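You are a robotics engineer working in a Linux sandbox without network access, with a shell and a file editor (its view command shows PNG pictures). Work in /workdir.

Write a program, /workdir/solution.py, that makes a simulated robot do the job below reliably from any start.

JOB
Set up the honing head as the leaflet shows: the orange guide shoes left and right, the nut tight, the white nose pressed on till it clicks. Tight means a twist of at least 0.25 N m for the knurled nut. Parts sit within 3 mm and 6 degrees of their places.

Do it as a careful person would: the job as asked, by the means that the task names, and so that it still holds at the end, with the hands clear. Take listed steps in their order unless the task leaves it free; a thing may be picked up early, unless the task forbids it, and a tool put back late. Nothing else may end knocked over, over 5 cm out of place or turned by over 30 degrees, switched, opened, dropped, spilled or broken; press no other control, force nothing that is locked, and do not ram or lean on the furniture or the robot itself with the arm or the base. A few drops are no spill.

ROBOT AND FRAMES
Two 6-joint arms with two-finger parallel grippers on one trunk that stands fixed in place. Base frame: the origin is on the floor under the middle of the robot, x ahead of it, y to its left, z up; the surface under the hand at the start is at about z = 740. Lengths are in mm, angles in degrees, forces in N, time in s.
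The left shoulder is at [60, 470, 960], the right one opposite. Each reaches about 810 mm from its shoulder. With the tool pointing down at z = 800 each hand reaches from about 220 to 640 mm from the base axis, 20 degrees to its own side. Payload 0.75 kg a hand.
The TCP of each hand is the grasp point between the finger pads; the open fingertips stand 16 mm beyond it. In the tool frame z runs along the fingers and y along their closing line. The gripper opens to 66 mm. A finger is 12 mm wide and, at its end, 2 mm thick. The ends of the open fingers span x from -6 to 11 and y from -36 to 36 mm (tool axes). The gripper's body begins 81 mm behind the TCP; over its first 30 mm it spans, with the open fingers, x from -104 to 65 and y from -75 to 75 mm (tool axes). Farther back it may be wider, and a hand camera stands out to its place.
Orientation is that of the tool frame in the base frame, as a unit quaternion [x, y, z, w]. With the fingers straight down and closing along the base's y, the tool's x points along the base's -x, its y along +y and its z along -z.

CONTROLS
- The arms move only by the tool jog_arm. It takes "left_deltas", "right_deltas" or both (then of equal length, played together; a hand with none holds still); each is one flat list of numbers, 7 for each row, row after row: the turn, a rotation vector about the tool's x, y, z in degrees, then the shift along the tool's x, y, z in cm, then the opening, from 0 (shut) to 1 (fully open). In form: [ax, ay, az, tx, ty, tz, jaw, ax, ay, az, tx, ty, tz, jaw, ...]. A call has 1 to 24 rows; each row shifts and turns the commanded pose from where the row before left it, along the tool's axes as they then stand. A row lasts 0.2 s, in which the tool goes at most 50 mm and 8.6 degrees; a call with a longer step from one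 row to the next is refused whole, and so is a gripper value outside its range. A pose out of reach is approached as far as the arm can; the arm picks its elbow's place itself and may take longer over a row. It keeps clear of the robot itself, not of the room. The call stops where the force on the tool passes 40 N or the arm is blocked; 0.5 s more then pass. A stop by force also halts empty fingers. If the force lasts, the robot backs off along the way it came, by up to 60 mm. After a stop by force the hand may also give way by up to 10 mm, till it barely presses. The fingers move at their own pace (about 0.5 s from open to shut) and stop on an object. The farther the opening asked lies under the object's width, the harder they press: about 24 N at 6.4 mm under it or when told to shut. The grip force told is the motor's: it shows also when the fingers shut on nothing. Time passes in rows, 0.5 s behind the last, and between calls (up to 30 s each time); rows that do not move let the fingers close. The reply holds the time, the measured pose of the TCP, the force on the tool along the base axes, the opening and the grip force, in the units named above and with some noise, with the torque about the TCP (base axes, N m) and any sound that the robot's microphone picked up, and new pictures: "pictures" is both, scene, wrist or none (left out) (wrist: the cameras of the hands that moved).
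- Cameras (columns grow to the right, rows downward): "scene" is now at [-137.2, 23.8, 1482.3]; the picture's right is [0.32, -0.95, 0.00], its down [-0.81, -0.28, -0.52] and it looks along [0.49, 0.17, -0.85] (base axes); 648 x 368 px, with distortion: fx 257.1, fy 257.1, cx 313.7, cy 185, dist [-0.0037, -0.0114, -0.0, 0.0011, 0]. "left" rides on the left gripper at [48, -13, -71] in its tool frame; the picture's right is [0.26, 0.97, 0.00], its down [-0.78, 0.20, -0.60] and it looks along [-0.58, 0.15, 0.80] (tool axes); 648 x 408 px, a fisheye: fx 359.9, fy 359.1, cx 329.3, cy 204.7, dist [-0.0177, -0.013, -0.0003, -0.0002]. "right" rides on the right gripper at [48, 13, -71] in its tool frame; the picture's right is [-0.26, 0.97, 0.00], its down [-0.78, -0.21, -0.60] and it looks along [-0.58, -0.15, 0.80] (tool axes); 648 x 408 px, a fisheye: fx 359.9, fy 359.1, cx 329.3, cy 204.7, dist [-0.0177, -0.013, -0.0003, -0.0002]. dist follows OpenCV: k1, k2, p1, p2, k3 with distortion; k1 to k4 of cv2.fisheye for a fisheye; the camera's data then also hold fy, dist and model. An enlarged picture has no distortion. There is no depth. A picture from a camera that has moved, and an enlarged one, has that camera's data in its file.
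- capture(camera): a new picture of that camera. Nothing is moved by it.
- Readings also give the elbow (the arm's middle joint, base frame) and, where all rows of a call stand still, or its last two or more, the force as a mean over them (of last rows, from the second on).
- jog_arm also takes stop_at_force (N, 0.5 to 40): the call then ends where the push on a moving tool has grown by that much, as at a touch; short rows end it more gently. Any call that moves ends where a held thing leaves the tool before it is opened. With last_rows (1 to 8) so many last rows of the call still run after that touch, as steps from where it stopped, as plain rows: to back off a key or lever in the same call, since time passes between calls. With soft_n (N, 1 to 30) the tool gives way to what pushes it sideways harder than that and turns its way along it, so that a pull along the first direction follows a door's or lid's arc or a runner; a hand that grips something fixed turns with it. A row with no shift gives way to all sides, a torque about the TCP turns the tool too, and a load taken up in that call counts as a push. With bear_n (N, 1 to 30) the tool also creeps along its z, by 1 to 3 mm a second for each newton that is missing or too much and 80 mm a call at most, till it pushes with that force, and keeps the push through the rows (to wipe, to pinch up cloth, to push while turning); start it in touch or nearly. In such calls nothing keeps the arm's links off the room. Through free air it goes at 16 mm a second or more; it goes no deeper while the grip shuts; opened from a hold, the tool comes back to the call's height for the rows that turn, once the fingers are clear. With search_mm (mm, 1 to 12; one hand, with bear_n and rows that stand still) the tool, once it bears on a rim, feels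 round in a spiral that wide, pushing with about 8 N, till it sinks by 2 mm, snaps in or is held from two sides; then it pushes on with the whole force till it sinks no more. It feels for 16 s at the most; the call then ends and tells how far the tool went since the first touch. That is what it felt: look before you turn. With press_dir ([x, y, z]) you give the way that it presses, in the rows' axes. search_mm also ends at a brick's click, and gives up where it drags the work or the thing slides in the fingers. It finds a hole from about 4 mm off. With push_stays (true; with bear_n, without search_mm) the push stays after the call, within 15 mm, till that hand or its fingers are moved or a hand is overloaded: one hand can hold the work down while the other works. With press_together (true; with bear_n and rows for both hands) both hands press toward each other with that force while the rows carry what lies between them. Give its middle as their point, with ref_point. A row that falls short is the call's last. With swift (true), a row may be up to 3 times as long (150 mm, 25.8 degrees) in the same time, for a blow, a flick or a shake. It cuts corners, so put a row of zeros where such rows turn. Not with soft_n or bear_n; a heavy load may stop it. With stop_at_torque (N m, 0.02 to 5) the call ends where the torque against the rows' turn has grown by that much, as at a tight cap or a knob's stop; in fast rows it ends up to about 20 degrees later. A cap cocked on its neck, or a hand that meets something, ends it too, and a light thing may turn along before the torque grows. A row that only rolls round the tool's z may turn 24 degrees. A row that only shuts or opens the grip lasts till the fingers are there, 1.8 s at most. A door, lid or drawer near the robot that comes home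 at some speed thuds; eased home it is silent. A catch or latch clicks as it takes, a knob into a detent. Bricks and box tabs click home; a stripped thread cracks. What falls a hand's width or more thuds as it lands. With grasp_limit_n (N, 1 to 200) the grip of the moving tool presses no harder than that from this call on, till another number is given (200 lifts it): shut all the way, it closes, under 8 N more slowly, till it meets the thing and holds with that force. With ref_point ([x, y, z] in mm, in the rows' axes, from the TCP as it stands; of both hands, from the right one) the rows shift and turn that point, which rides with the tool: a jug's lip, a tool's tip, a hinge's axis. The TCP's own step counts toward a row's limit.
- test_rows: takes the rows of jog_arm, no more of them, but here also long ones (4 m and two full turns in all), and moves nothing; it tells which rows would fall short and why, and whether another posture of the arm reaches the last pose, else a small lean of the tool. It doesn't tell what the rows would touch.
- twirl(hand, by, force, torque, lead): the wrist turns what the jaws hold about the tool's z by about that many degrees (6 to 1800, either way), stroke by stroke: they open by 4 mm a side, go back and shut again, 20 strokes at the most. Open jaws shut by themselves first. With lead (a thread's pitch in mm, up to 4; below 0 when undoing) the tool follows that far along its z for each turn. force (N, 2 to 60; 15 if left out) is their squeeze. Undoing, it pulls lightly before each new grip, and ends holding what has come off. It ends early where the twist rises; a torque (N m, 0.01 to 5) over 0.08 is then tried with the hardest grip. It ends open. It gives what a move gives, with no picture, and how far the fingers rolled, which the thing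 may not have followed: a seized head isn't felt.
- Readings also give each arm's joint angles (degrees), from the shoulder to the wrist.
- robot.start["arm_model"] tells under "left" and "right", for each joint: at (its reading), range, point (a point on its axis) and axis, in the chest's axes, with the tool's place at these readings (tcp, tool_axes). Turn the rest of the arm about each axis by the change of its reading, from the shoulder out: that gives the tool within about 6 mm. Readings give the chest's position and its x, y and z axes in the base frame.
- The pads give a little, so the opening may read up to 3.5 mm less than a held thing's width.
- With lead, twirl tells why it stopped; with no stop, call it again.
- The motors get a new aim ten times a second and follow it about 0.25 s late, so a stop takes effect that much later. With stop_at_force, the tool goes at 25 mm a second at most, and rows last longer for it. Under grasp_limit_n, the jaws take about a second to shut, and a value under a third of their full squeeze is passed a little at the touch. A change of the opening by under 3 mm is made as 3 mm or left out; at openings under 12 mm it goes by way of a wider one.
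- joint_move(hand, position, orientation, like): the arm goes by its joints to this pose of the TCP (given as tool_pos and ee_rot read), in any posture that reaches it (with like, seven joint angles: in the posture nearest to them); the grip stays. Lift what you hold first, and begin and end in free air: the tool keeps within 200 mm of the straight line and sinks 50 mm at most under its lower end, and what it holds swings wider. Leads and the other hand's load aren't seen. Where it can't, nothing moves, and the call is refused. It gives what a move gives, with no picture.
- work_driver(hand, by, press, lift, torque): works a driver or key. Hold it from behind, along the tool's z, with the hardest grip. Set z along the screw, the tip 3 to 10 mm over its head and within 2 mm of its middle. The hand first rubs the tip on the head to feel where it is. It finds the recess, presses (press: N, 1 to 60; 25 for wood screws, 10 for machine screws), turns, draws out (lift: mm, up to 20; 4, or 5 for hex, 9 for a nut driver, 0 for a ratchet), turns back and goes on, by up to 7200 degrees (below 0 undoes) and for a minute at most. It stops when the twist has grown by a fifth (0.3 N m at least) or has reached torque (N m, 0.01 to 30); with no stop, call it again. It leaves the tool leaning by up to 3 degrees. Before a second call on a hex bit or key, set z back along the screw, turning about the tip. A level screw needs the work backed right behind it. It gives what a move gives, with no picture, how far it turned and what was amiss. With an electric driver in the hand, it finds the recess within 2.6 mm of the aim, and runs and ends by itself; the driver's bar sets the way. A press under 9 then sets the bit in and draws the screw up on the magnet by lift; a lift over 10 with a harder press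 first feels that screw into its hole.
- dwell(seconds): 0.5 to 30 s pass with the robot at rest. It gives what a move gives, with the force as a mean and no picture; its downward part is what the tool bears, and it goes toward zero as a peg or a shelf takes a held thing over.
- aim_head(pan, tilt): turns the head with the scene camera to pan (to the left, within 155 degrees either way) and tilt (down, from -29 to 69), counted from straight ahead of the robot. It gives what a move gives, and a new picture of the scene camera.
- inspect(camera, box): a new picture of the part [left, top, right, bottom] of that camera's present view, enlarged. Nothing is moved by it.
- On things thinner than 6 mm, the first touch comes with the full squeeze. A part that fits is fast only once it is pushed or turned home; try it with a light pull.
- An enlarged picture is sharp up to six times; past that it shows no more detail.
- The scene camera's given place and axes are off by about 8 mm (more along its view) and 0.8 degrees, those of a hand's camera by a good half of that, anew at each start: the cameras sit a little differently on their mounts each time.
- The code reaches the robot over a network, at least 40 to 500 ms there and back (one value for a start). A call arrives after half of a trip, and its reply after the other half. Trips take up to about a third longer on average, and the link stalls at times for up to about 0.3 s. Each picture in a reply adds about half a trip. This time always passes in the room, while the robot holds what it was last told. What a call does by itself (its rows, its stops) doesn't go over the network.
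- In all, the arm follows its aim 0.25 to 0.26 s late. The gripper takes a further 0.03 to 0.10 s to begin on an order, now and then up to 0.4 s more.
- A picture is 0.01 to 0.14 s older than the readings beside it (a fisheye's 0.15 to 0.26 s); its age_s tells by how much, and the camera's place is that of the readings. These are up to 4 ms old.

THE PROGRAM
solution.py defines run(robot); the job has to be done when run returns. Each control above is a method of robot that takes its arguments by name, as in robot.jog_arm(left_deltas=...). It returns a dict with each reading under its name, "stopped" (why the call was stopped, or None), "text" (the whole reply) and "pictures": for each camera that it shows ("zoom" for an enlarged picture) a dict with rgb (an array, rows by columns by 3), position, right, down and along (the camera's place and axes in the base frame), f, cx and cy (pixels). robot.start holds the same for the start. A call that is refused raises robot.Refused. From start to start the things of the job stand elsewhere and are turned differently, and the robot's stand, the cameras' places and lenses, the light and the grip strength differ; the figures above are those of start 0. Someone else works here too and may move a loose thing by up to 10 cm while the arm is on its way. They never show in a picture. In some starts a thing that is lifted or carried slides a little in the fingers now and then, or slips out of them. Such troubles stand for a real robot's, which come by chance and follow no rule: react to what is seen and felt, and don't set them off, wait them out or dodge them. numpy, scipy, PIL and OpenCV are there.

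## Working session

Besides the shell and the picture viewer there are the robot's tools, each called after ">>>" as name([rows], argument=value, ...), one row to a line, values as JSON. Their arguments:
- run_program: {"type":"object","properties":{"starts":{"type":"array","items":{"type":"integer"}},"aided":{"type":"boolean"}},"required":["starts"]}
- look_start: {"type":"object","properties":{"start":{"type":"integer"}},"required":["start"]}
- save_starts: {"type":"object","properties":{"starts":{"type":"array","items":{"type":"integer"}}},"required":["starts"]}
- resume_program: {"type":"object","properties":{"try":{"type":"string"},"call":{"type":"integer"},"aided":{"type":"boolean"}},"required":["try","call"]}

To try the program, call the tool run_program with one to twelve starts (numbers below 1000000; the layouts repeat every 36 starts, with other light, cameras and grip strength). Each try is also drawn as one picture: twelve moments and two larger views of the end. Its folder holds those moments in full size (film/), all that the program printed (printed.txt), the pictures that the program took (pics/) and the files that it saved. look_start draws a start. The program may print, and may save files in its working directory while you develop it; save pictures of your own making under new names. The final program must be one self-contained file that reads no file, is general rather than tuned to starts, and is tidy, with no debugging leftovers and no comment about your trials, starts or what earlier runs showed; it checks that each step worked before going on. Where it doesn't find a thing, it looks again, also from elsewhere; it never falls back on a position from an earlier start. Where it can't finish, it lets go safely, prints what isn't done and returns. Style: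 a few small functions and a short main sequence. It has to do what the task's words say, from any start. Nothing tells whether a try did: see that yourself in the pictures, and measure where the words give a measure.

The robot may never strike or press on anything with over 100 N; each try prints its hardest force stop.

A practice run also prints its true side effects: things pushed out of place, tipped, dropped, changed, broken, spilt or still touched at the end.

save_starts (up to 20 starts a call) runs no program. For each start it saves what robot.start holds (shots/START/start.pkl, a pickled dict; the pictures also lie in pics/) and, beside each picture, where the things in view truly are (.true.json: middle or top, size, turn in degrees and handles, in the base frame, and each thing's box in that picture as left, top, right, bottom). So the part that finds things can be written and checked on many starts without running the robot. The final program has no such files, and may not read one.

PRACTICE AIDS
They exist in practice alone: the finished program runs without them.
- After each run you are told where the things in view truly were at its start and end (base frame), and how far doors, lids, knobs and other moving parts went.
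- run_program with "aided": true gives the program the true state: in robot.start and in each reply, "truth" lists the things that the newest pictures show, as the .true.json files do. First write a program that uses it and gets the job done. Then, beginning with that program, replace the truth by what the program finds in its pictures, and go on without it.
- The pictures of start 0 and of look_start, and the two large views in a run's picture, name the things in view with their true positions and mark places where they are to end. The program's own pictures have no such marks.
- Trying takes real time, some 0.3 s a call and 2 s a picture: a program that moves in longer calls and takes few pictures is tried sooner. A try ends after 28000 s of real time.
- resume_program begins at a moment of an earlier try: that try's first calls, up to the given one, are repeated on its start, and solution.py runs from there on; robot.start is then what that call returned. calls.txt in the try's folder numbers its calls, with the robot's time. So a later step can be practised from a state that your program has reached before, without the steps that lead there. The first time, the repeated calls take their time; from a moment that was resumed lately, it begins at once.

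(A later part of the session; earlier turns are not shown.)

>>> run_program(starts=[38,39,42,44,45,46,48,49,50,51,52,53])

```text
start 38: the program ran to its end; ended at 2147 s after 1461 calls; force stops 0; side effects: none; picture: runs/033_start38/film.png
truly, at the start (base frame, mm): lower keeper ring middle [373.0, 177.0, 745.0], turned -71.0 degrees; honing stone middle [580.0, -88.0, 774.0], turned 180.0 degrees; honing stone middle [580.0, -133.0, 774.0], turned 180.0 degrees; honing stone middle [580.0, -178.0, 774.0], turned 180.0 degrees; honing stone middle [580.0, -223.0, 774.0], turned 180.0 degrees; guide shoe middle [580.0, -268.0, 774.0], turned 180.0 degrees; guide shoe middle [580.0, -313.0, 774.0], turned 180.0 degrees; return spring middle [620.0, 262.0, 767.0], turned -90.0 degrees; feed cone middle [620.0, 218.0, 775.0], turned -90.0 degrees; upper keeper ring middle [541.0, 215.0, 745.0], turned -127.0 degrees; knurled nut middle [508.0, -82.0, 746.0], turned -56.0 degrees; pilot nose middle [537.0, -212.0, 753.0], turned -99.0 degrees
truly, at the end (base frame, mm): lower keeper ring middle [550.0, 50.0, 785.0], turned -120.0 degrees; honing stone middle [571.0, 38.0, 820.0], turned -30.0 degrees; honing stone middle [529.0, 62.0, 820.0], turned 148.0 degrees; honing stone middle [530.0, 38.0, 820.0], turned -147.0 degrees; guide shoe middle [550.0, 26.0, 820.0], turned -90.0 degrees; guide shoe middle [550.0, 74.0, 820.0], turned 90.0 degrees; return spring middle [550.0, 50.0, 813.0], turned -97.0 degrees; feed cone middle [550.0, 50.0, 867.0], turned -78.0 degrees; upper keeper ring middle [550.0, 49.0, 856.0], turned -48.0 degrees; knurled nut middle [550.0, 50.0, 867.0], turned -98.0 degrees; pilot nose middle [550.0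, 50.0, 897.0], turned -111.0 degrees
At the stone: stopped in row 4 (right hand): the held thing left the tool; the commanded pose is now the measured one.
At the stone: stopped in row 5 (right hand): the held thing left the tool; the commanded pose is now the measured one.
At the stone: stopped in row 4 (right hand): the held thing left the tool; the commanded pose is now the measured one.
The honing head is set up.
 calls 1461

start 39: the program ran to its end; ended at 2039 s after 1350 calls; force stops 0; side effects: none; picture: runs/033_start39/film.png
truly, at the start (base frame, mm): lower keeper ring middle [546.0, 192.0, 745.0], turned -122.0 degrees; honing stone middle [580.0, -88.0, 774.0], turned -180.0 degrees; honing stone middle [580.0, -132.0, 774.0], turned -180.0 degrees; honing stone middle [580.0, -177.0, 774.0], turned -180.0 degrees; honing stone middle [580.0, -223.0, 774.0], turned -180.0 degrees; guide shoe middle [580.0, -268.0, 774.0], turned -180.0 degrees; guide shoe middle [580.0, -312.0, 774.0], turned -180.0 degrees; return spring middle [620.0, 262.0, 767.0], turned -90.0 degrees; feed cone middle [620.0, 218.0, 775.0], turned -90.0 degrees; upper keeper ring middle [423.0, 218.0, 745.0], turned -77.0 degrees; knurled nut middle [418.0, 13.0, 746.0], turned -89.0 degrees; pilot nose middle [420.0, -183.0, 753.0], turned -93.0 degrees
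truly, at the end (base frame, mm): lower keeper ring middle [550.0, 50.0, 785.0], turned -103.0 degrees; honing stone middle [529.0, 62.0, 820.0], turned 150.0 degrees; honing stone middle [571.0, 38.0, 820.0], turned -30.0 degrees; honing stone middle [530.0, 38.0, 820.0], turned -152.0 degrees; guide shoe middle [550.0, 73.0, 820.0], turned 89.0 degrees; guide shoe middle [550.0, 26.0, 820.0], turned -90.0 degrees; return spring middle [549.0, 50.0, 813.0], turned -102.0 degrees; feed cone middle [550.0, 50.0, 867.0], turned -79.0 degrees; upper keeper ring middle [550.0, 51.0, 856.0], turned -26.0 degrees; knurled nut middle [550.0, 50.0, 867.0], turned -128.0 degrees; pilot nose middle [550.0, 50.0, 897.0], turned 170.0 degrees
At the guide shoe: stopped in row 18 (right hand): the held thing left the tool; the commanded pose is now the measured one.
At the stone: stopped in row 1 (right hand): the held thing left the tool; the commanded pose is now the measured one.
The honing head is set up.
 calls 1350

start 42: the program ran to its end; ended at 2258 s after 1357 calls; force stops 0; side effects: none; picture: runs/033_start42/film.png
truly, at the start (base frame, mm): lower keeper ring middle [420.0, 196.0, 745.0], turned -82.0 degrees; honing stone middle [580.0, -88.0, 774.0], turned -180.0 degrees; honing stone middle [580.0, -132.0, 774.0], turned -180.0 degrees; honing stone middle [580.0, -177.0, 774.0], turned -180.0 degrees; honing stone middle [580.0, -223.0, 774.0], turned -180.0 degrees; guide shoe middle [580.0, -268.0, 774.0], turned -180.0 degrees; guide shoe middle [580.0, -312.0, 774.0], turned -180.0 degrees; return spring middle [620.0, 262.0, 767.0], turned -90.0 degrees; feed cone middle [620.0, 218.0, 775.0], turned -90.0 degrees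; upper keeper ring middle [453.0, 304.0, 745.0], turned -85.0 degrees; knurled nut middle [394.0, 20.0, 746.0], turned -88.0 degrees; pilot nose middle [370.0, -149.0, 753.0], turned -88.0 degrees
truly, at the end (base frame, mm): lower keeper ring middle [550.0, 50.0, 785.0], turned -33.0 degrees; honing stone middle [571.0, 38.0, 820.0], turned -29.0 degrees; honing stone middle [529.0, 62.0, 820.0], turned 150.0 degrees; honing stone middle [529.0, 38.0, 820.0], turned -151.0 degrees; guide shoe middle [550.0, 73.0, 820.0], turned 92.0 degrees; guide shoe middle [550.0, 26.0, 820.0], turned -90.0 degrees; return spring middle [550.0, 51.0, 813.0], turned -78.0 degrees; feed cone middle [550.0, 50.0, 867.0], turned -82.0 degrees; upper keeper ring middle [550.0, 50.0, 856.0], turned -52.0 degrees; knurled nut middle [550.0, 50.0, 867.0], turned -123.0 degrees; pilot nose middle [550.0, 50.0, 897.0], turned -92.0 degrees
At the stone: the left hand can't reach [576.  37. 946.].
The honing head is set up.
 calls 1357

start 44: the program ran to its end; ended at 2616 s after 1446 calls; force stops 1, the hardest at 40 N; side effects: none; picture: runs/033_start44/film.png
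truly, at the start (base frame, mm): lower keeper ring middle [418.0, 120.0, 745.0], turned -102.0 degrees; honing stone middle [580.0, -88.0, 774.0], turned 180.0 degrees; honing stone middle [580.0, -133.0, 774.0], turned 180.0 degrees; honing stone middle [580.0, -178.0, 774.0], turned 180.0 degrees; honing stone middle [580.0, -223.0, 774.0], turned 180.0 degrees; guide shoe middle [580.0, -268.0, 774.0], turned 180.0 degrees; guide shoe middle [580.0, -313.0, 774.0], turned 180.0 degrees; return spring middle [620.0, 262.0, 767.0], turned -90.0 degrees; feed cone middle [620.0, 218.0, 775.0], turned -90.0 degrees; upper keeper ring middle [492.0, 277.0, 745.0], turned -96.0 degrees; knurled nut middle [386.0, -97.0, 746.0], turned -117.0 degrees; pilot nose middle [536.0, -145.0, 753.0], turned -104.0 degrees; leaflet middle [740.0, -230.0, 873.0], turned -84.0 degrees
truly, at the end (base frame, mm): lower keeper ring middle [550.0, 50.0, 785.0], turned -153.0 degrees; honing stone middle [529.0, 38.0, 820.0], turned -150.0 degrees; honing stone middle [530.0, 61.0, 820.0], turned 150.0 degrees; honing stone middle [571.0, 38.0, 820.0], turned -30.0 degrees; guide shoe middle [550.0, 74.0, 820.0], turned 90.0 degrees; guide shoe middle [550.0, 26.0, 820.0], turned -90.0 degrees; return spring middle [550.0, 50.0, 813.0], turned -97.0 degrees; feed cone middle [550.0, 50.0, 867.0], turned -81.0 degrees; upper keeper ring middle [551.0, 50.0, 856.0], turned -60.0 degrees; knurled nut middle [550.0, 50.0, 867.0], turned -112.0 degrees; pilot nose middle [550.0, 50.0, 897.0], turned -112.0 degrees
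At the black ring: the black ring isn't where it was.
At the stone: stopped in row 3 (left hand): the force on the tool passed its limit at 40 N (the readings are from after the stop); the commanded pose is now the measured one.
The honing head is set up.
 calls 1446

start 45: the program ran to its end; ended at 2022 s after 1291 calls; force stops 0; side effects: none; picture: runs/033_start45/film.png
truly, at the start (base frame, mm): lower keeper ring middle [396.0, 163.0, 745.0], turned -123.0 degrees; honing stone middle [580.0, -88.0, 774.0], turned -180.0 degrees; honing stone middle [580.0, -132.0, 774.0], turned -180.0 degrees; honing stone middle [580.0, -177.0, 774.0], turned -180.0 degrees; honing stone middle [580.0, -223.0, 774.0], turned -180.0 degrees; guide shoe middle [580.0, -268.0, 774.0], turned -180.0 degrees; guide shoe middle [580.0, -312.0, 774.0], turned -180.0 degrees; return spring middle [620.0, 262.0, 767.0], turned -90.0 degrees; feed cone middle [620.0, 218.0, 775.0], turned -90.0 degrees; upper keeper ring middle [387.0, 297.0, 745.0], turned -88.0 degrees; knurled nut middle [367.0, -32.0, 746.0], turned -80.0 degrees; pilot nose middle [500.0, -76.0, 753.0], turned -92.0 degrees
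truly, at the end (base frame, mm): lower keeper ring middle [550.0, 50.0, 785.0], turned -58.0 degrees; honing stone middle [530.0, 38.0, 820.0], turned -151.0 degrees; honing stone middle [570.0, 38.0, 820.0], turned -30.0 degrees; honing stone middle [530.0, 62.0, 820.0], turned 151.0 degrees; guide shoe middle [550.0, 73.0, 820.0], turned 90.0 degrees; guide shoe middle [550.0, 27.0, 820.0], turned -90.0 degrees; return spring middle [549.0, 50.0, 813.0], turned -102.0 degrees; feed cone middle [550.0, 50.0, 867.0], turned -82.0 degrees; upper keeper ring middle [551.0, 50.0, 856.0], turned -39.0 degrees; knurled nut middle [550.0, 50.0, 867.0], turned -107.0 degrees; pilot nose middle [550.0, 50.0, 897.0], turned -160.0 degrees
At the black ring: the black ring isn't where it was.
The honing head is set up.
 calls 1291

start 46: the program ran to its end; ended at 1937 s after 1268 calls; force stops 0; side effects: none; picture: runs/033_start46/film.png
truly, at the start (base frame, mm): lower keeper ring middle [340.0, 96.0, 745.0], turned -115.0 degrees; honing stone middle [580.0, -88.0, 774.0], turned 180.0 degrees; honing stone middle [580.0, -133.0, 774.0], turned 180.0 degrees; honing stone middle [580.0, -178.0, 774.0], turned 180.0 degrees; honing stone middle [580.0, -223.0, 774.0], turned 180.0 degrees; guide shoe middle [580.0, -268.0, 774.0], turned 180.0 degrees; guide shoe middle [580.0, -313.0, 774.0], turned 180.0 degrees; return spring middle [620.0, 262.0, 767.0], turned -90.0 degrees; feed cone middle [620.0, 218.0, 775.0], turned -90.0 degrees; upper keeper ring middle [467.0, 302.0, 745.0], turned -57.0 degrees; knurled nut middle [437.0, -77.0, 746.0], turned -84.0 degrees; pilot nose middle [349.0, -102.0, 753.0], turned -123.0 degrees
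truly, at the end (base frame, mm): lower keeper ring middle [550.0, 50.0, 785.0], turned -156.0 degrees; honing stone middle [530.0, 38.0, 820.0], turned -148.0 degrees; honing stone middle [570.0, 38.0, 820.0], turned -29.0 degrees; honing stone middle [529.0, 62.0, 820.0], turned 149.0 degrees; guide shoe middle [550.0, 26.0, 820.0], turned -90.0 degrees; guide shoe middle [550.0, 73.0, 820.0], turned 90.0 degrees; return spring middle [549.0, 50.0, 813.0], turned -95.0 degrees; feed cone middle [550.0, 50.0, 867.0], turned -79.0 degrees; upper keeper ring middle [551.0, 50.0, 856.0], turned -23.0 degrees; knurled nut middle [550.0, 50.0, 867.0], turned -149.0 degrees; pilot nose middle [550.0, 50.0, 897.0], turned -101.0 degrees
The honing head is set up.
 calls 1268

start 48: the program ran to its end; ended at 2188 s after 1350 calls; force stops 0; side effects: none; picture: runs/033_start48/film.png
truly, at the start (base frame, mm): lower keeper ring middle [450.0, 141.0, 745.0], turned -69.0 degrees; honing stone middle [580.0, -88.0, 774.0], turned -180.0 degrees; honing stone middle [580.0, -132.0, 774.0], turned -180.0 degrees; honing stone middle [580.0, -177.0, 774.0], turned -180.0 degrees; honing stone middle [580.0, -223.0, 774.0], turned -180.0 degrees; guide shoe middle [580.0, -268.0, 774.0], turned -180.0 degrees; guide shoe middle [580.0, -312.0, 774.0], turned -180.0 degrees; return spring middle [620.0, 262.0, 767.0], turned -90.0 degrees; feed cone middle [620.0, 218.0, 775.0], turned -90.0 degrees; upper keeper ring middle [368.0, 221.0, 745.0], turned -90.0 degrees; knurled nut middle [451.0, -45.0, 746.0], turned -105.0 degrees; pilot nose middle [472.0, -178.0, 753.0], turned -55.0 degrees; leaflet middle [747.0, -216.0, 873.0], turned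 -82.0 degrees
truly, at the end (base frame, mm): lower keeper ring middle [550.0, 50.0, 785.0], turned -105.0 degrees; honing stone middle [529.0, 62.0, 820.0], turned 149.0 degrees; honing stone middle [530.0, 38.0, 820.0], turned -150.0 degrees; honing stone middle [570.0, 38.0, 820.0], turned -30.0 degrees; guide shoe middle [550.0, 26.0, 820.0], turned -90.0 degrees; guide shoe middle [550.0, 73.0, 820.0], turned 90.0 degrees; return spring middle [549.0, 50.0, 813.0], turned -97.0 degrees; feed cone middle [550.0, 50.0, 867.0], turned -73.0 degrees; upper keeper ring middle [550.0, 50.0, 856.0], turned -56.0 degrees; knurled nut middle [550.0, 50.0, 867.0], turned -108.0 degrees; pilot nose middle [550.0, 50.0, 897.0], turned -54.0 degrees
At the feed cone: stopped in row 3 (left hand): the held thing left the tool; the commanded pose is now the measured one.
The honing head is set up.
 calls 1350

start 49: the program ran to its end; ended at 2177 s after 1424 calls; force stops 0; side effects: none; picture: runs/033_start49/film.png
truly, at the start (base frame, mm): lower keeper ring middle [469.0, 205.0, 745.0], turned -91.0 degrees; honing stone middle [580.0, -88.0, 774.0], turned -180.0 degrees; honing stone middle [580.0, -132.0, 774.0], turned -180.0 degrees; honing stone middle [580.0, -177.0, 774.0], turned -180.0 degrees; honing stone middle [580.0, -223.0, 774.0], turned -180.0 degrees; guide shoe middle [580.0, -268.0, 774.0], turned -180.0 degrees; guide shoe middle [580.0, -312.0, 774.0], turned -180.0 degrees; return spring middle [620.0, 262.0, 767.0], turned -90.0 degrees; feed cone middle [620.0, 218.0, 775.0], turned -90.0 degrees; upper keeper ring middle [454.0, 298.0, 745.0], turned -127.0 degrees; knurled nut middle [356.0, -33.0, 746.0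], turned -127.0 degrees; pilot nose middle [463.0, -101.0, 753.0], turned -111.0 degrees
truly, at the end (base frame, mm): lower keeper ring middle [550.0, 50.0, 785.0], turned -41.0 degrees; honing stone middle [530.0, 38.0, 820.0], turned -150.0 degrees; honing stone middle [571.0, 38.0, 820.0], turned -30.0 degrees; honing stone middle [529.0, 62.0, 820.0], turned 150.0 degrees; guide shoe middle [550.0, 74.0, 820.0], turned 90.0 degrees; guide shoe middle [550.0, 27.0, 820.0], turned -92.0 degrees; return spring middle [549.0, 50.0, 813.0], turned -88.0 degrees; feed cone middle [550.0, 50.0, 867.0], turned -85.0 degrees; upper keeper ring middle [550.0, 50.0, 856.0], turned -82.0 degrees; knurled nut middle [550.0, 50.0, 867.0], turned -146.0 degrees; pilot nose middle [550.0, 50.0, 897.0], turned -96.0 degrees
At the stone: stopped in row 7 (left hand): the held thing left the tool; the commanded pose is now the measured one.
At the stone: stopped in row 6 (left hand): the held thing left the tool; the commanded pose is now the measured one.
At the stone: stopped in row 8 (left hand): the held thing left the tool; the commanded pose is now the measured one.
The honing head is set up.
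 calls 1424

start 50: the program ran to its end; ended at 2049 s after 1225 calls; force stops 0; side effects: none; picture: runs/033_start50/film.png
truly, at the start (base frame, mm): lower keeper ring middle [451.0, 150.0, 745.0], turned -74.0 degrees; honing stone middle [580.0, -88.0, 774.0], turned -180.0 degrees; honing stone middle [580.0, -132.0, 774.0], turned -180.0 degrees; honing stone middle [580.0, -177.0, 774.0], turned -180.0 degrees; honing stone middle [580.0, -223.0, 774.0], turned -180.0 degrees; guide shoe middle [580.0, -268.0, 774.0], turned -180.0 degrees; guide shoe middle [580.0, -312.0, 774.0], turned -180.0 degrees; return spring middle [620.0, 262.0, 767.0], turned -90.0 degrees; feed cone middle [620.0, 218.0, 775.0], turned -90.0 degrees; upper keeper ring middle [469.0, 273.0, 745.0], turned -77.0 degrees; knurled nut middle [467.0, -49.0, 746.0], turned -88.0 degrees; pilot nose middle [341.0, -63.0, 753.0], turned -83.0 degrees
truly, at the end (base frame, mm): lower keeper ring middle [550.0, 50.0, 785.0], turned -117.0 degrees; honing stone middle [530.0, 62.0, 820.0], turned 149.0 degrees; honing stone middle [570.0, 38.0, 820.0], turned -30.0 degrees; honing stone middle [530.0, 39.0, 820.0], turned -151.0 degrees; guide shoe middle [550.0, 74.0, 820.0], turned 89.0 degrees; guide shoe middle [550.0, 26.0, 820.0], turned -90.0 degrees; return spring middle [550.0, 51.0, 813.0], turned -136.0 degrees; feed cone middle [550.0, 50.0, 867.0], turned -82.0 degrees; upper keeper ring middle [550.0, 50.0, 856.0], turned -43.0 degrees; knurled nut middle [550.0, 50.0, 867.0], turned -102.0 degrees; pilot nose middle [550.0, 50.0, 897.0], turned -31.0 degrees
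At the stone: stopped in row 4 (left hand): the held thing left the tool; the commanded pose is now the measured one.
The honing head is set up.
 calls 1225

start 51: the program ran to its end; ended at 2183 s after 1196 calls; force stops 0; side effects: none; picture: runs/033_start51/film.png
truly, at the start (base frame, mm): lower keeper ring middle [494.0, 195.0, 745.0], turned -77.0 degrees; honing stone middle [580.0, -88.0, 774.0], turned -180.0 degrees; honing stone middle [580.0, -132.0, 774.0], turned -180.0 degrees; honing stone middle [580.0, -177.0, 774.0], turned -180.0 degrees; honing stone middle [580.0, -223.0, 774.0], turned -180.0 degrees; guide shoe middle [580.0, -268.0, 774.0], turned -180.0 degrees; guide shoe middle [580.0, -312.0, 774.0], turned -180.0 degrees; return spring middle [620.0, 262.0, 767.0], turned -90.0 degrees; feed cone middle [620.0, 218.0, 775.0], turned -90.0 degrees; upper keeper ring middle [546.0, 325.0, 745.0], turned -103.0 degrees; knurled nut middle [372.0, -23.0, 746.0], turned -62.0 degrees; pilot nose middle [461.0, -105.0, 753.0], turned -83.0 degrees
truly, at the end (base frame, mm): lower keeper ring middle [550.0, 50.0, 785.0], turned -41.0 degrees; honing stone middle [570.0, 38.0, 820.0], turned -29.0 degrees; honing stone middle [529.0, 38.0, 820.0], turned -151.0 degrees; honing stone middle [529.0, 62.0, 820.0], turned 149.0 degrees; guide shoe middle [550.0, 73.0, 820.0], turned 90.0 degrees; guide shoe middle [550.0, 26.0, 820.0], turned -90.0 degrees; return spring middle [549.0, 50.0, 813.0], turned -92.0 degrees; feed cone middle [550.0, 50.0, 867.0], turned -79.0 degrees; upper keeper ring middle [551.0, 50.0, 856.0], turned -83.0 degrees; knurled nut middle [550.0, 50.0, 867.0], turned -142.0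 degrees; pilot nose middle [550.0, 50.0, 897.0], turned -104.0 degrees
The honing head is set up.
 calls 1196

start 52: the program ran to its end; ended at 2029 s after 1333 calls; force stops 0; side effects: none; picture: runs/033_start52/film.png
truly, at the start (base frame, mm): lower keeper ring middle [468.0, 158.0, 745.0], turned -55.0 degrees; honing stone middle [580.0, -88.0, 774.0], turned 180.0 degrees; honing stone middle [580.0, -133.0, 774.0], turned 180.0 degrees; honing stone middle [580.0, -178.0, 774.0], turned 180.0 degrees; honing stone middle [580.0, -223.0, 774.0], turned 180.0 degrees; guide shoe middle [580.0, -268.0, 774.0], turned 180.0 degrees; guide shoe middle [580.0, -313.0, 774.0], turned 180.0 degrees; return spring middle [620.0, 262.0, 767.0], turned -90.0 degrees; feed cone middle [620.0, 218.0, 775.0], turned -90.0 degrees; upper keeper ring middle [515.0, 281.0, 745.0], turned -70.0 degrees; knurled nut middle [443.0, -96.0, 746.0], turned -98.0 degrees; pilot nose middle [539.0, -142.0, 753.0], turned -106.0 degrees
truly, at the end (base frame, mm): lower keeper ring middle [550.0, 50.0, 785.0], turned -99.0 degrees; honing stone middle [530.0, 39.0, 820.0], turned -150.0 degrees; honing stone middle [530.0, 62.0, 820.0], turned 149.0 degrees; honing stone middle [571.0, 38.0, 820.0], turned -30.0 degrees; guide shoe middle [550.0, 74.0, 820.0], turned 90.0 degrees; guide shoe middle [550.0, 26.0, 820.0], turned -90.0 degrees; return spring middle [550.0, 51.0, 813.0], turned -99.0 degrees; feed cone middle [550.0, 50.0, 867.0], turned -77.0 degrees; upper keeper ring middle [551.0, 50.0, 856.0], turned -29.0 degrees; knurled nut middle [550.0, 50.0, 867.0], turned -114.0 degrees; pilot nose middle [550.0, 50.0, 897.0], turned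 -113.0 degrees
The honing head is set up.
 calls 1333

start 53: the program ran to its end; ended at 2113 s after 1405 calls; force stops 0; side effects: none; picture: runs/033_start53/film.png
truly, at the start (base frame, mm): lower keeper ring middle [418.0, 139.0, 745.0], turned -62.0 degrees; honing stone middle [580.0, -88.0, 774.0], turned -180.0 degrees; honing stone middle [580.0, -132.0, 774.0], turned -180.0 degrees; honing stone middle [580.0, -177.0, 774.0], turned -180.0 degrees; honing stone middle [580.0, -223.0, 774.0], turned -180.0 degrees; guide shoe middle [580.0, -268.0, 774.0], turned -180.0 degrees; guide shoe middle [580.0, -312.0, 774.0], turned -180.0 degrees; return spring middle [620.0, 262.0, 767.0], turned -90.0 degrees; feed cone middle [620.0, 218.0, 775.0], turned -90.0 degrees; upper keeper ring middle [505.0, 347.0, 745.0], turned -68.0 degrees; knurled nut middle [429.0, -5.0, 746.0], turned -92.0 degrees; pilot nose middle [405.0, -113.0, 753.0], turned -76.0 degrees
truly, at the end (base frame, mm): lower keeper ring middle [550.0, 50.0, 785.0], turned -117.0 degrees; honing stone middle [570.0, 38.0, 820.0], turned -30.0 degrees; honing stone middle [530.0, 62.0, 820.0], turned 149.0 degrees; honing stone middle [530.0, 38.0, 820.0], turned -150.0 degrees; guide shoe middle [550.0, 73.0, 820.0], turned 90.0 degrees; guide shoe middle [550.0, 26.0, 820.0], turned -90.0 degrees; return spring middle [550.0, 51.0, 813.0], turned -98.0 degrees; feed cone middle [550.0, 50.0, 867.0], turned -80.0 degrees; upper keeper ring middle [551.0, 50.0, 856.0], turned -5.0 degrees; knurled nut middle [550.0, 50.0, 867.0], turned -71.0 degrees; pilot nose middle [550.0, 50.0, 897.0], turned -54.0 degrees
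At the stone: stopped in row 4 (right hand): the held thing left the tool; the commanded pose is now the measured one.
At the stone: stopped in row 6 (right hand): the held thing left the tool; the commanded pose is now the measured one.
At the stone: the fingers missed the stone.
The honing head is set up.
 calls 1405
```

```bash
cd /workdir; for d in runs/033_*; do echo "$d $(grep "<wrench\|HEARD" $d/log.txt | awk '{printf "%s ", ($1=="HEARD")?$4:$3}') | $(grep "<height_over_seat.* \(stone\|guide\)" $d/log.txt | sed 's/.*\[//; s/\].*//' | awk '{printf "%.1f ", $3}')"; done; grep -B45 -A25 "passed its limit" runs/033_start44/log.txt | grep -v "HEAD s=" | cut -c1-190 | head -110
```

```text
runs/033_start38 0.57 snap  | -0.1 0.3 -0.2 1.0 -0.3 0.3 
runs/033_start39 0.54 0.57 snap  | -0.1 0.2 -0.1 0.7 -0.2 0.2 
runs/033_start42 0.52 0.41 snap  | -0.2 0.1 -0.3 0.9 0.0 0.3 
runs/033_start44 0.45 0.40 snap  | -0.0 0.1 -0.2 0.7 -0.2 0.1 
runs/033_start45 0.61 snap  | -0.2 0.1 -0.2 -0.3 -0.3 0.3 
runs/033_start46 0.48 0.59 snap  | -0.1 0.1 -0.3 -0.0 -0.2 0.1 
runs/033_start48 0.48 0.43 snap  | -0.1 0.2 -0.3 -0.1 -0.2 0.2 
runs/033_start49 0.55 0.58 snap  | -0.0 0.2 -0.3 0.9 0.1 0.3 
runs/033_start50 0.62 snap  | -0.1 0.1 -0.2 0.6 0.7 -0.1 0.3 
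runs/033_start51 0.60 snap  | -0.1 0.2 -0.1 0.8 -0.2 0.2 
runs/033_start52 0.68 snap  | -0.1 0.2 -0.3 0.7 -0.3 0.3 
runs/033_start53 0.57 snap  | -0.1 0.1 -0.2 0.1 -0.4 0.3 
    l #555 at [590.6  34.6 906.5] cmd [-0.4  1.7 10. ] s [-1.1 -0.6 -0.2  0.8  1.1 -1. ] F [4.9, -6.0, -1.1] -1.64 w 11.1 
  settle l True calls 1 #555 miss [0.24 0.09 0.3 ] [-0.4 -0.2 -5.7] q [ 44.  49.  46. -17.  54.  23.]
    l #556 at [590.3  35.5 901.9] cmd [ 0.1  1.2 -4.7] s [-1.  -0.6  0.7 -0.8 -0.7 -0.2] F [10.3, -12.1, -0.7] 0.07 w 11.1 
  lower l True calls 1 #556 miss [ 0.46 -0.86  0.81] [-0.5 -0.4 -5.6] push 0.07
    l #557 at [591.1  35.1 902.6] cmd [ 0.6 -0.1 -3.2] s [-1.  -0.2  0.8 -1.1 -1.1  0.1] F [7.1, -8.1, 0.6] 0.13 w 11.1 
  settle l True calls 1 #557 miss [-0.31 -0.44 -0.05] [-0.3 -0.2 -5.6] q [ 44.  49.  47. -17.  53.  23.]
    l #558 at [591.8  35.3 901. ] cmd [-0.2  0.1 -3.5] s [-0.9 -0.1  1.  -0.4 -1.   0.8] F [7.0, -8.6, 0.9] 0.7 w 11.1 
    l #559 at [591.9  35.3 900.1] cmd [ 0.1  0.4 -2.5] s [-0.9 -0.1  1.1 -1.1 -1.3  0.9] F [6.2, -7.2, 0.9] 1.1 w 11.1 
    l #560 at [591.7  35.4 898.6] cmd [-4.6 -4.6 -2.9] s [ 1.   0.   1.  -0.9 -0.9  0.9] F [7.8, -6.6, 1.1] 1.61 w 11.1 
    l #561 at [592.3  35.  898.5] cmd [-0.6 -0.1 -2. ] s [ 1.   0.1  1.1 -0.2 -0.8  1.1] F [8.4, -8.2, 3.4] 3.47 w 11.1 
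    l #562 at [592.1  35.1 898.5] cmd [2.4 3.7 1.8] s [-0.5 -0.7  0.9  1.8  1.3 -0.7] F [11.1, -11.2, 2.9] 2.92 w 11.1 
    l #563 at [592.2  35.1 898.4] cmd [-3.4 -3.4 -3.3] s [ 1.1 -0.6  1.2 -1.2 -0.7  1.1] F [9.4, -9.6, 4.6] 3.91 w 11.1 
    l #564 at [592.1  35.1 898.5] cmd [-0.9  0.   1.1] s [ 1.1 -0.8  1.1 -0.7  0.1  1. ] F [5.9, -4.6, 1.3] 1.73 w 11.1 
    l #565 at [591.8  35.3 898.5] cmd [2.7 3.9 0.2] s [-0.6 -0.9  1.   1.3  0.8 -0.6] F [10.5, -11.2, 3.0] 2.69 w 11.1 
    l #566 at [591.8  35.3 898.5] cmd [ 0.1  0.5 -2.8] s [-0.7 -0.9  1.2  0.3 -1.5 -0.1] F [8.4, -9.1, 3.6] 3.73 w 11.1 
    l #567 at [591.9  35.2 898.4] cmd [-0.   1.1 -0.5] s [-1.  -1.   1.3  0.1 -1.3 -0.1] F [8.7, -8.9, 4.0] 4.06 w 11.1 
    l #568 at [591.7  35.5 898.5] cmd [-0.6  0.7 -1.5] s [-0.8 -0.9  1.  -1.1  1.   0.5] F [9.5, -9.7, 3.3] 4.4 w 11.1 
    l #569 at [591.6  35.7 898.5] cmd [-4.8 -4.4 -1.6] s [ 1.1 -0.8  1.  -1.1  1.2  1.1] F [7.9, -7.0, 3.1] 3.45 w 11.1 
    l #570 at [589.8  35.7 896.8] cmd [-0.9 -0.4 -0.9] s [ 1.  -0.9  0.8  0.6  1.3  0.9] F [10.1, -8.1, 3.4] 3.91 w 11.1 
    l #571 at [589.8  35.5 896.1] cmd [ 4.3  4.5 -3.1] s [-1.  -0.7  1.   0.8 -1.2 -0.7] F [2.7, -2.9, 3.7] 3.84 w 11.1 
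  lower l True calls 14 #571 miss [ 1.01 -0.84 -0.8 ] [ 0.7  1.2 -6.1] push 3.84
  L121 STONE s=0.82 r=5 d=[-0.75  0.35  1.24] w=[-1.76 -4.98 -0.13] 0.1s
  L123 STONE s=0.84 r=5 d=[-1.03 -1.4   0.49] w=[ 1.98  5.16 -1.66] 0.1s
<watch #573 [-0.99  0.32 -3.5 ] [-1.01 -1.12] 1s
<thread #573  4s
    l #574 at [590.1  35.5 889.4] cmd [-0.4  0.9 -5.8] s [-1.  -0.6  0.9 -1.   1.1  0.6] F [5.7, -6.2, 2.7] 3.35 w 11.1 
    l #575 at [589.8  35.7 883.4] cmd [ -0.8  -0.  -10.1] s [-0.8 -0.1  0.8 -1.2  1.5  0.8] F [5.3, -5.4, 5.7] 5.41 w 11.1 
    l #576 at [590.5  35.5 876.2] cmd [ -1.2  -0.2 -10.9] s [-0.5 -0.   1.2 -1.3 -0.7  1.1] F [4.4, -3.4, 4.8] 5.95 w 11.1 
    l #577 at [590.6  35.7 871.7] cmd [-1.1  0.3 -6.3] s [-0.3 -0.   1.3 -1.  -1.1  1.1] F [3.5, -3.5, 5.7] 6.43 w 11.1 
    l #578 at [590.8  35.5 867.5] cmd [-0.6  1.1 -5.2] s [-0.4 -0.2  1.3 -1.2 -1.   1.2] F [4.1, -4.9, 5.8] 6.32 w 11.1 
    l #579 at [590.9  35.4 865.8] cmd [-0.   1.2 -0. ] s [-0.7 -0.5  1.1  0.7  1.3  0.5] F [9.8, -8.5, 5.1] 5.58 w 11.1 
    l #580 at [590.9  35.7 865.7] cmd [-0.3  1.1  3.5] s [-0.8 -1.   0.9  1.6  2.5 -0.5] F [16.9, -16.1, 3.4] 4.12 w 11.1 
    l #581 at [590.8  35.7 865.7] cmd [ 0.7 -0.   2.2] s [-0.9 -1.   0.1  1.5  2.3 -1.1] F [9.1, -7.1, 0.2] 0.43 w 11.1 
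    l #582 at [590.8  35.9 865.8] cmd [-1.8  2.  -3.7] s [-0.9 -1.   1.2 -0.9  1.1  0.7] F [19.5, -17.9, 4.4] 3.09 w 11.1 
    l #583 at [590.8  35.9 865.8] cmd [-0.5  0.9 -1.1] s [-1.  -1.   1.3 -1.4 -0.7  1.1] F [19.1, -17.6, 3.5] 3.23 w 11.1 
    l #584 at [590.6  36.  865.9] cmd [-1.   1.1 -1.4] s [-1.  -1.   1.2 -0.9  0.3  1.1] F [21.5, -19.8, 3.6] 3.26 w 11.1 
    l #585 at [590.5  36.  866.1] cmd [-0.9  0.8 -1.2] s [-1.  -1.   1.2 -0.8  1.   1.2] F [21.5, -20.8, 4.1] 3.63 w 11.1 
    l #586 at [590.4  36.1 866.2] cmd [-0.7  0.7 -1.1] s [-1.  -1.   1.1 -0.6  1.4  1.1] F [24.6, -22.1, 2.6] 2.76 w 11.1 
    l #587 at [590.4  36.6 866.4] cmd [-0.6  0.8 -1.3] s [-0.9 -0.9  0.9  0.7  2.1  0.9] F [26.8, -23.4, 2.7] 2.7 w 11.1 
    l #588 at [590.3  36.8 866.6] cmd [-5.  -3.6 -1.6] s [ 1.  -1.   1.1 -0.8  1.7  1.2] F [28.4, -23.9, 3.2] 2.87 w 11.5 
    l #589 at [590.3  36.9 866.7] cmd [-1.1  0.  -1.4] s [ 1.1 -1.   1.3 -1.3 -0.7  1.3] F [26.1, -21.7, 3.6] 2.67 w 11.5 
    l #590 at [590.3  36.8 866.8] cmd [ 1.2  3.4 -1.8] s [-0.1 -1.   1.3  0.6 -1.   0.9] F [26.7, -23.6, 5.4] 4.6 w 11.5 
    l #591 at [590.3  36.8 867. ] cmd [-0.4  1.7 -1.8] s [-0.3 -1.   1.2 -0.4  0.   1.2] F [29.4, -25.4, 3.4] 4.16 w 11.1 
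    l #592 STOPPED at [590.5  36.  866.9] F [6.2, -5.2, -2.0] w 11.1 stopped in row 3 (left hand): the force on the tool passed its limit at 40 N (the readings are from after the stop); the 
At the stone: stopped in row 3 (left hand): the force on the tool passed its limit at 40 N (the readings are from after the stop); the commanded pose is now the measured one.
    l #593 at [590.5  35.7 866.9] cmd [0. 0. 0.] s [-0.1 -0.  -0.   0.9  0.8 -0. ] F [4.8, -4.5, -0.6] -1.11 w 11.1 
    r #594 at [ 481.2 -100.9  957.6] cmd [ 4.7  0.3 37.2] s [ 0.2 -1.  -1.  -1.   1.   1. ] F [-0.8, 0.9, -3.8] -3.8 w 65.9 
    r #595 at [ 275.1 -440.   951.2] cmd [-195.4 -344.4  -20.4] s [-1. -1.  1. -1.  1. -1.] F [5.8, 2.7, 1.4] 1.3 w 65.9 
<free_place #595 [380. -20. 740.] lean 0 rest 0 hand [383.4 -19.9 786.6] az 2 t 35 low 0s
    l #596 at [589.3  35.6 940.1] cmd [-0.1 -2.4 90.7] s [ 0.8 -1.  -1.   1.   1.  -1. ] F [-0.2, 1.2, -3.9] -3.9 w 11.1 
    l #597 at [384.  -20.9 942.9] cmd [-203.7  -57.6   -8.8] s [ 1.  1. -1.  1.  1.  1.] F [-3.7, 12.7, -2.3] -2.3 w 11.1 
    l #598 at [385.5 -19.2 812.8] cmd [   2.6    7.9 -136.8] s [-1.  1.  1. -1. -1.  1.] F [0.8, -2.0, 2.3] 2.11 w 11.1 
  L124 STONE s=0.74 r=5 d=[ 0.18 -0.75 -4.68] w=[-0.69 -0.14 -1.79] 0.2s
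    l #600 at [383.3 -19.1 801.3] cmd [-6.2 -7.  -6.6] s [ 1.  1. -1.  1.  1.  1.] F [-2.6, 10.4, 2.1] 1.28 w 11.1 
    l #601 at [383.4 -19.5 799. ] cmd [ 0.7 -0.4 -2.4] s [ 0.8  1.  -1.   0.4  0.2  1.1] F [-3.1, 10.4, 1.7] 1.59 w 11.1 
    l #602 at [383.  -19.8 796.8] cmd [-0.2 -0.5 -2.3] s [ 0.9  1.  -1.  -0.4  0.4  0.9] F [-1.8, 7.3, 2.4] 2.18 w 11.1 
    l #603 at [383.5 -20.6 795.4] cmd [-0.4  0.  -2.7] s [ 1.   1.  -0.5 -0.6 -0.   1. ] F [-1.8, 6.1, 3.0] 2.79 w 11.1 
    l #604 at [384.  -21.2 795.4] cmd [ 1.1 -0.2 -1.7] s [ 0.6  1.1 -0.6  0.9 -1.   1. ] F [-4.1, 9.6, 4.6] 4.68 w 11.1 
    l #605 at [384.4 -20.7 795.4] cmd [-1.3  2.6  3.9] s [0.7 0.1 1.  1.7 0.6 0.8] F [3.8, -10.1, 2.1] 1.85 w 11.1 
    l #606 at [384.2 -21.  795.3] cmd [-1.5  0.6 -2.6] s [1.  0.2 1.1 1.3 0.3 1. ] F [3.6, -8.9, 2.2] 2.49 w 11.1 
    l #607 at [383.9 -20.6 795.2] cmd [-0.8  0.7 -1.1] s [1.  0.3 1.  1.6 1.  1. ] F [2.9, -9.9, 2.8] 2.66 w 11.1 
    l #608 at [383.8 -20.3 795.3] cmd [-0.5  0.9 -2.7] s [ 0.9  0.6  1.1  1.5 -0.1  0.9] F [4.5, -8.8, 4.6] 4.3 w 11.1 
    l #609 at [383.6 -21.1 794.8] cmd [ 1.9  1.9 -1.1] s [-0.   0.6  1.   1.2  1.3  0.6] F [3.5, -8.5, 6.0] 4.88 w 11.1 
    l #610 at [383.6 -21.2 794.7] cmd [ 1.3  1.6 -2.1] s [-0.7  0.8  1.1  1.1  0.3  1. ] F [3.0, -8.7, 6.0] 5.73 w 11.1 
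  lower l False calls 10 #610 miss [ -0.37   1.95 -21.41] [1.1 0.9 0.4] push 5.73
    l #611 at [381.9 -19.1 794.4] cmd [0.  0.  7.6] s [-0.7  0.1  0.8 -1.   1.5 -0.8] F [2.8, -9.6, 0.5] 0.94 w 11.1 
    l #612 at [379.9 -17.3 792.5] cmd [0. 0. 0.] s [-0.7  0.1  0.8 -2.7  0.5  0.7] F [1.6, -5.6, -1.3] -0.66 w 32.2 
    l #613 at [380.1 -15.6 796.6] cmd [-3.1 -6.5  9.7] s [ 1.1  0.1 -1.1 -1.   1.1 -0.7] F [-1.9, 6.8, -1.1] -0.83 w 32.2 
    l #614 at [379.6 -17.9 802.7] cmd [ 0.  -2.9 10.8] s [ 1.  -0.6 -0.9 -0.6  0.9 -1. ] F [-0.3, 3.4, -3.4] -2.85 w 32.2 
    l #615 at [379.4 -17.7 804.6] cmd [-0.1  0.6  4.3] s [ 0.9 -1.  -0.6 -0.3  1.1 -1. ] F [1.4, -2.6, -4.4] -4.45 w 32.2 
```

```bash
cd /workdir && grep -B32 -A4 "can't reach" runs/033_start42/log.txt | grep -v "HEAD s=" | cut -c1-190; echo ======; grep -v "^    [lr] #" runs/033_start53/log.txt | grep -B32 -A22 "fingers missed" | grep -v "HEAD s=" | cut -c1-190
```

```text
    r #471 at [ 355.8 -128.4  952.2] cmd [  22.8 -105.9   -4.6] s [-1. -1.  1. -1. -1.  1.] F [7.7, 7.3, -0.2] -0.2 w 32.2 
    r #472 at [ 354.9 -239.3  950.9] cmd [  -1.7 -111.4   -2.5] s [-1. -1.  1. -1. -1.  1.] F [6.4, 5.9, 0.1] 0.1 w 32.2 
    r #473 at [ 320.7 -347.8  951.7] cmd [ -35.1 -107.3   -1.6] s [-1. -1.  1. -1.  1.  1.] F [5.4, 2.8, 0.3] 0.3 w 32.2 
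    r #474 at [ 279.1 -439.1  950.3] cmd [-42.6 -90.4  -2.4] s [-1. -1.  1. -1.  1.  1.] F [4.0, 1.9, 1.2] 1.25 w 32.2 
    l #475 at [297.1   6.5 935.8] cmd [  12.  -446.4   -3.1] s [ 1.  1. -1. -1.  1.  1.] F [-2.7, 8.7, -0.8] -0.8 w 28.1 
    l #476 at [299.3  -0.1 867. ] cmd [ -4.2  -0.7 -77.1] s [ 1.  1.  1. -1. -1.  1.] F [1.2, -2.7, 2.9] 2.93 w 28.1 
  L108 STONE s=0.87 r=25 d=[-4.47  2.23  6.03] w=[0.48 0.63 1.32] 0.2s
    l #478 at [317.2  -9.5 824.2] cmd [ 22.3 -13.2 -37.6] s [-1.  1. -1. -1. -1.  1.] F [-2.8, 8.0, 2.7] 1.84 w 28.1 
  L109 STONE s=0.87 r=6 d=[ 1.39 -1.09 -1.65] w=[-0.38 -0.53 -0.27] 0.2s
    l #480 at [332.7 -18.9 800.7] cmd [ 14.4  -9.6 -23.1] s [-1.  1. -1. -1. -1.  1.] F [-2.6, 6.3, 3.6] 2.25 w 28.1 
  settle l True calls 0 #480 miss [-0.24 -1.06  0.39] [-0.4 -0.1 -0.2] q [ 71.  37.  90. -38.  36.  67.]
    l #481 at [330.9 -20.8 797.3] cmd [-5.6 -0.8 -5.8] s [ 0.7  1.  -0.2 -0.7 -1.   0.8] F [-1.3, 1.9, 2.2] 2.68 w 28.1 
    l #482 at [331.6 -20.7 793.9] cmd [ 5.8  0.6 -1.6] s [-1.1  1.  -0.9  1.1 -0.9 -0.9] F [-4.0, 8.0, 2.4] 2.08 w 28.1 
    l #483 at [333.  -20.4 792.2] cmd [ 1.   0.1 -1.4] s [-1.   1.  -0.7  0.4 -1.1 -0.8] F [-3.4, 8.3, 2.7] 2.07 w 28.1 
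  lower l True calls 3 #483 miss [-0.54  0.45 -0.04] [-0.1 -0.  -0.4] push 2.07
  L110 STONE s=0.87 r=4 d=[ 0.11 -0.05 -0.74] w=[0.3  0.53 0.18] 0.2s
  settle l True calls 0 #484 miss [-0.32  0.53 -1.41] [ 0.2  0.5 -0.1] q [ 71.  38.  89. -39.  35.  68.]
    l #485 at [333.7 -21.2 792.6] cmd [0. 0. 0.] s [-0.9  0.9 -0.6  0.3  0.5 -0.8] F [-2.7, 6.1, 1.9] 1.83 w 11.1 
    l #486 at [333.9 -20.7 828.4] cmd [ 2.3 -3.  51.1] s [-1. -1. -1.  1.  1. -1.] F [0.8, -2.7, -5.0] -5.02 w 11.1 
  L111 STONE s=0.85 r=5 d=[-0.19 -0.3  -0.25] w=[ 0.78 -0.41  0.15] 0.2s
<pick #487 w 11.1 F 25.0 held [-6.04 -0.05 49.66] [ 0.78  0.53 -0.02] 1s
>thread #487 stone
    l #488 at [333.5 -18.9 852.8] cmd [ 0.3  1.5 25.5] s [-1. -1. -1.  1.  1. -1.] F [-1.0, 0.6, -6.2] -6.2 w 11.1 
    l #489 at [588.9  37.6 952.2] cmd [255.3  65.   85.3] s [-1.  1. -1.  1.  1. -1.] F [-12.5, 11.7, -3.7] -3.7 w 11.1 
    l #490 at [598.8  33.2 943. ] cmd [ 7.6 -5.4 -9.4] s [-0.4  1.  -1.  -1.   1.   1. ] F [-13.2, 12.8, -4.0] -3.3 w 11.1 
    r #491 at [ 476.1 -115.4  955.6] cmd [193.4 328.3  10.5] s [ 1.  1. -1.  1.  1. -1.] F [-8.8, -5.9, -1.6] -1.42 w 65.9 
    r #492 at [ 481.2 -103.7  938.3] cmd [  4.3  12.1 -17.2] s [ 1.   1.  -0.4  1.  -1.  -1. ] F [-7.1, -6.8, -0.8] -1.47 w 65.9 
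  L115 STONE s=0.80 r=5 d=[ 0.22 -0.77 -2.84] w=[-0.71 -2.9  -1.6 ] 0.1s
<watch #494 [-7.32 -1.55 39.19] [-0.43 -2.73] 1s
At the stone: the left hand can't reach [576.  37. 946.].
    l #495 at [598.9  32.7 943.3] cmd [0. 0. 0.] s [-0.5  1.  -0.9 -0.1 -0.8  1. ] F [-8.3, 8.2, -1.9] -2.1 w 11.1 
    r #496 at [ 483.3 -100.2  954.2] cmd [ 0.7 -0.1 29.2] s [ 1. -1. -1. -1.  1.  1.] F [0.9, -0.2, -4.9] -4.9 w 65.9 
    r #497 at [ 278.6 -438.5  950.6] cmd [-201.3 -342.4  -14.1] s [-1. -1.  1. -1.  1. -1.] F [4.8, 1.8, 1.5] 1.29 w 65.9 
<free_place #497 [330. -20. 740.] lean 0 rest 0 hand [335.9 -19.3 792.3] az -1 t 28 low 0s
======
<free_place #783 [351.  51. 749.] lean 90 rest 90 hand [331.6  33.2 764.2] az 134 t 30 up 1s
  L208 STONE s=0.84 r=5 d=[ 2.59  1.62 -1.07] w=[4.62 2.12 0.13] 0.2s
  lower r False calls 13 #801 miss [ 0.83 -0.91 -4.42] [-0.6  0.2 -0.6] push 6.82
<set_down #809 [329.04  31.31 749.08] 1s
>pick #809 stone left part [329.2  31.5 749.1] lean 90 hand [327.4  29.7 743.6] az -135 t 35 up g55 e12
  L209 STONE s=0.53 r=25 d=[ -8.29   3.75 -17.36] w=[-3.3  -1.4   0.72] 0.3s
  L210 STONE s=0.56 r=14 d=[  4.16   7.51 -16.19] w=[ 5.14  3.52 -0.31] 0.2s
  L211 STONE s=0.52 r=14 d=[ 4.27 16.39 13.52] w=[-0.4  -1.48 -0.25] 0.2s
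  L212 STONE s=0.52 r=14 d=[ 0.76 12.83 13.44] w=[-0.4  -1.48 -0.25] 0.2s
  L213 STONE s=0.52 r=14 d=[-0.3   0.77  0.1 ] w=[-2.3  -0.37 -0.  ] 0.2s
  L214 STONE s=0.52 r=14 d=[-3.78 -2.81  0.28] w=[-2.26 -0.4  -0.02] 0.2s
  L215 STONE s=0.53 r=14 d=[-7.31 -6.38  0.17] w=[-2.29 -0.31  0.02] 0.2s
  L216 STONE s=0.55 r=14 d=[-11.7   -8.74   0.21] w=[-0.09  2.73  0.21] 0.2s
  L217 STONE s=0.73 r=6 d=[-1.04 -1.88  4.44] w=[4.79 6.1  0.21] 0.2s
  L218 STONE s=0.61 r=6 d=[ 5.21  5.86 -0.08] w=[ 3.56  4.76 -0.15] 0.2s
  L219 STONE s=0.60 r=6 d=[ 0.69  1.26 -0.04] w=[ 3.53  4.71 -0.17] 0.2s
  L220 STONE s=0.73 r=6 d=[3.1  3.83 0.  ] w=[4.01 4.63 0.02] 0.2s
  L221 STONE s=0.72 r=6 d=[-0.39  0.26  0.02] w=[4.01 4.67 0.03] 0.2s
  L222 STONE s=0.72 r=6 d=[-3.92 -3.34  0.16] w=[4.04 4.67 0.05] 0.2s
  L223 STONE s=0.68 r=6 d=[-4.08 -3.5   0.12] w=[3.42 5.31 0.  ] 0.2s
  L224 STONE s=0.56 r=6 d=[-3.78 -3.21  0.28] w=[ 3.29  5.32 -0.04] 0.2s
  settle l True calls 1 #821 miss [-0.4 -0.9  1. ] [ 0.1  0.  -0.4] q [44. 53. 72. 37. 69. 74.]
  lower l False calls 4 #825 miss [-0.91  0.91 -2.1 ] [ 0.7  0.5 -0.3] push 5.6
  L225 STONE s=0.74 r=4 d=[-2.15  1.5  -1.82] w=[8.74 5.62 0.41] 0.2s
  L226 STONE s=0.32 r=4 d=[ 3.48  1.23 -1.85] w=[-0.96  0.28  0.79] 0.2s
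  L227 STONE s=0.35 r=4 d=[ 3.43  1.55 -1.81] w=[3.19 0.96 0.13] 0.2s
  L228 STONE s=0.46 r=4 d=[ 4.89  2.42 -1.28] w=[ 0.72 -1.89  0.02] 0.2s
  L229 STONE s=0.47 r=4 d=[ 3.24  0.91 -1.77] w=[ 0.14 -0.84  0.39] 0.1s
  L230 STONE s=0.47 r=4 d=[-0.22 -2.7  -1.83] w=[ 0.25 -0.84  0.36] 0.1s
  L231 STONE s=0.37 r=4 d=[-0.18 -2.86 -1.2 ] w=[ 0.11 -0.43  0.47] 0.2s
  L232 STONE s=0.33 r=4 d=[-1.16 -4.07 -0.67] w=[ 0.62 -0.64  0.3 ] 0.2s
  settle l False calls 0 #826 miss [-2.91  2.8  -3.68] [9.4 6.3 0.2] q [44. 53. 72. 38. 68. 73.]
At the stone: the fingers missed the stone.
>find #831 stone [315.4   43.98 747.45]
<scan #835 [[493.0, 354.0], [413.0, 3.0], [390.0, -103.0]] 1s
<changes #835 [[578.0, -169.0], [314.0, 39.0]] 0s
<spot #838 S233 place [314.  39. 740.] sure 1.08 at [318.  45. 745.] lean 93 29s
<find #838 True [318.02  45.4  745.44] lean 87 30s
>pick #838 stone left part [318.   45.4 745.4] lean 87 hand [317.4  44.1 743.2] az -128 t 32 up g55 e20
  L234 STONE s=0.78 r=25 d=[-0.89 -1.41  3.65] w=[-2.68 -0.47 -1.39] 0.3s
  L235 STONE s=0.78 r=14 d=[10.33 10.89  0.05] w=[ 0.64 -0.72 -0.01] 0.2s
  L236 STONE s=0.78 r=14 d=[ 6.89  7.26 -0.03] w=[ 0.65 -0.72 -0.01] 0.2s
  L237 STONE s=0.78 r=14 d=[ 3.45  3.63 -0.12] w=[ 0.65 -0.72 -0.01] 0.2s
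  L238 STONE s=0.78 r=14 d=[ 0.01 -0.   -0.2 ] w=[ 0.66 -0.72 -0.01] 0.2s
  L239 STONE s=0.78 r=14 d=[-3.42 -3.63 -0.28] w=[ 0.66 -0.72 -0.01] 0.2s
  L240 STONE s=0.78 r=14 d=[-6.86 -7.26 -0.36] w=[ 0.66 -0.73 -0.01] 0.2s
  L241 STONE s=0.59 r=14 d=[-8.68 -8.87 -7.15] w=[1.02 1.02 0.2 ] 0.2s
  L242 STONE s=0.75 r=6 d=[ 0.15 -1.21 -1.18] w=[-2.4  -1.29 -0.04] 0.2s
  L243 STONE s=0.38 r=6 d=[ 4.18  4.61 -5.11] w=[0.31 0.24 0.12] 0.2s
  L244 STONE s=0.44 r=6 d=[ 4.07  4.61 -3.69] w=[ 1.6  -0.46  0.28] 0.2s
  L245 STONE s=0.76 r=6 d=[ 3.35  3.7  -0.12] w=[-1.24 -1.26 -0.04] 0.2s
  L246 STONE s=0.76 r=6 d=[-0.09  0.06 -0.11] w=[-1.25 -1.34 -0.03] 0.2s
  L247 STONE s=0.76 r=6 d=[-3.53 -3.56 -0.11] w=[-1.24 -1.34 -0.03] 0.2s
  L248 STONE s=0.56 r=6 d=[-4.84 -4.89 -3.59] w=[ 1.73 -0.69  0.25] 0.2s
  L249 STONE s=0.47 r=6 d=[-5.8  -5.89 -3.42] w=[ 1.4  -0.08  0.27] 0.2s
```

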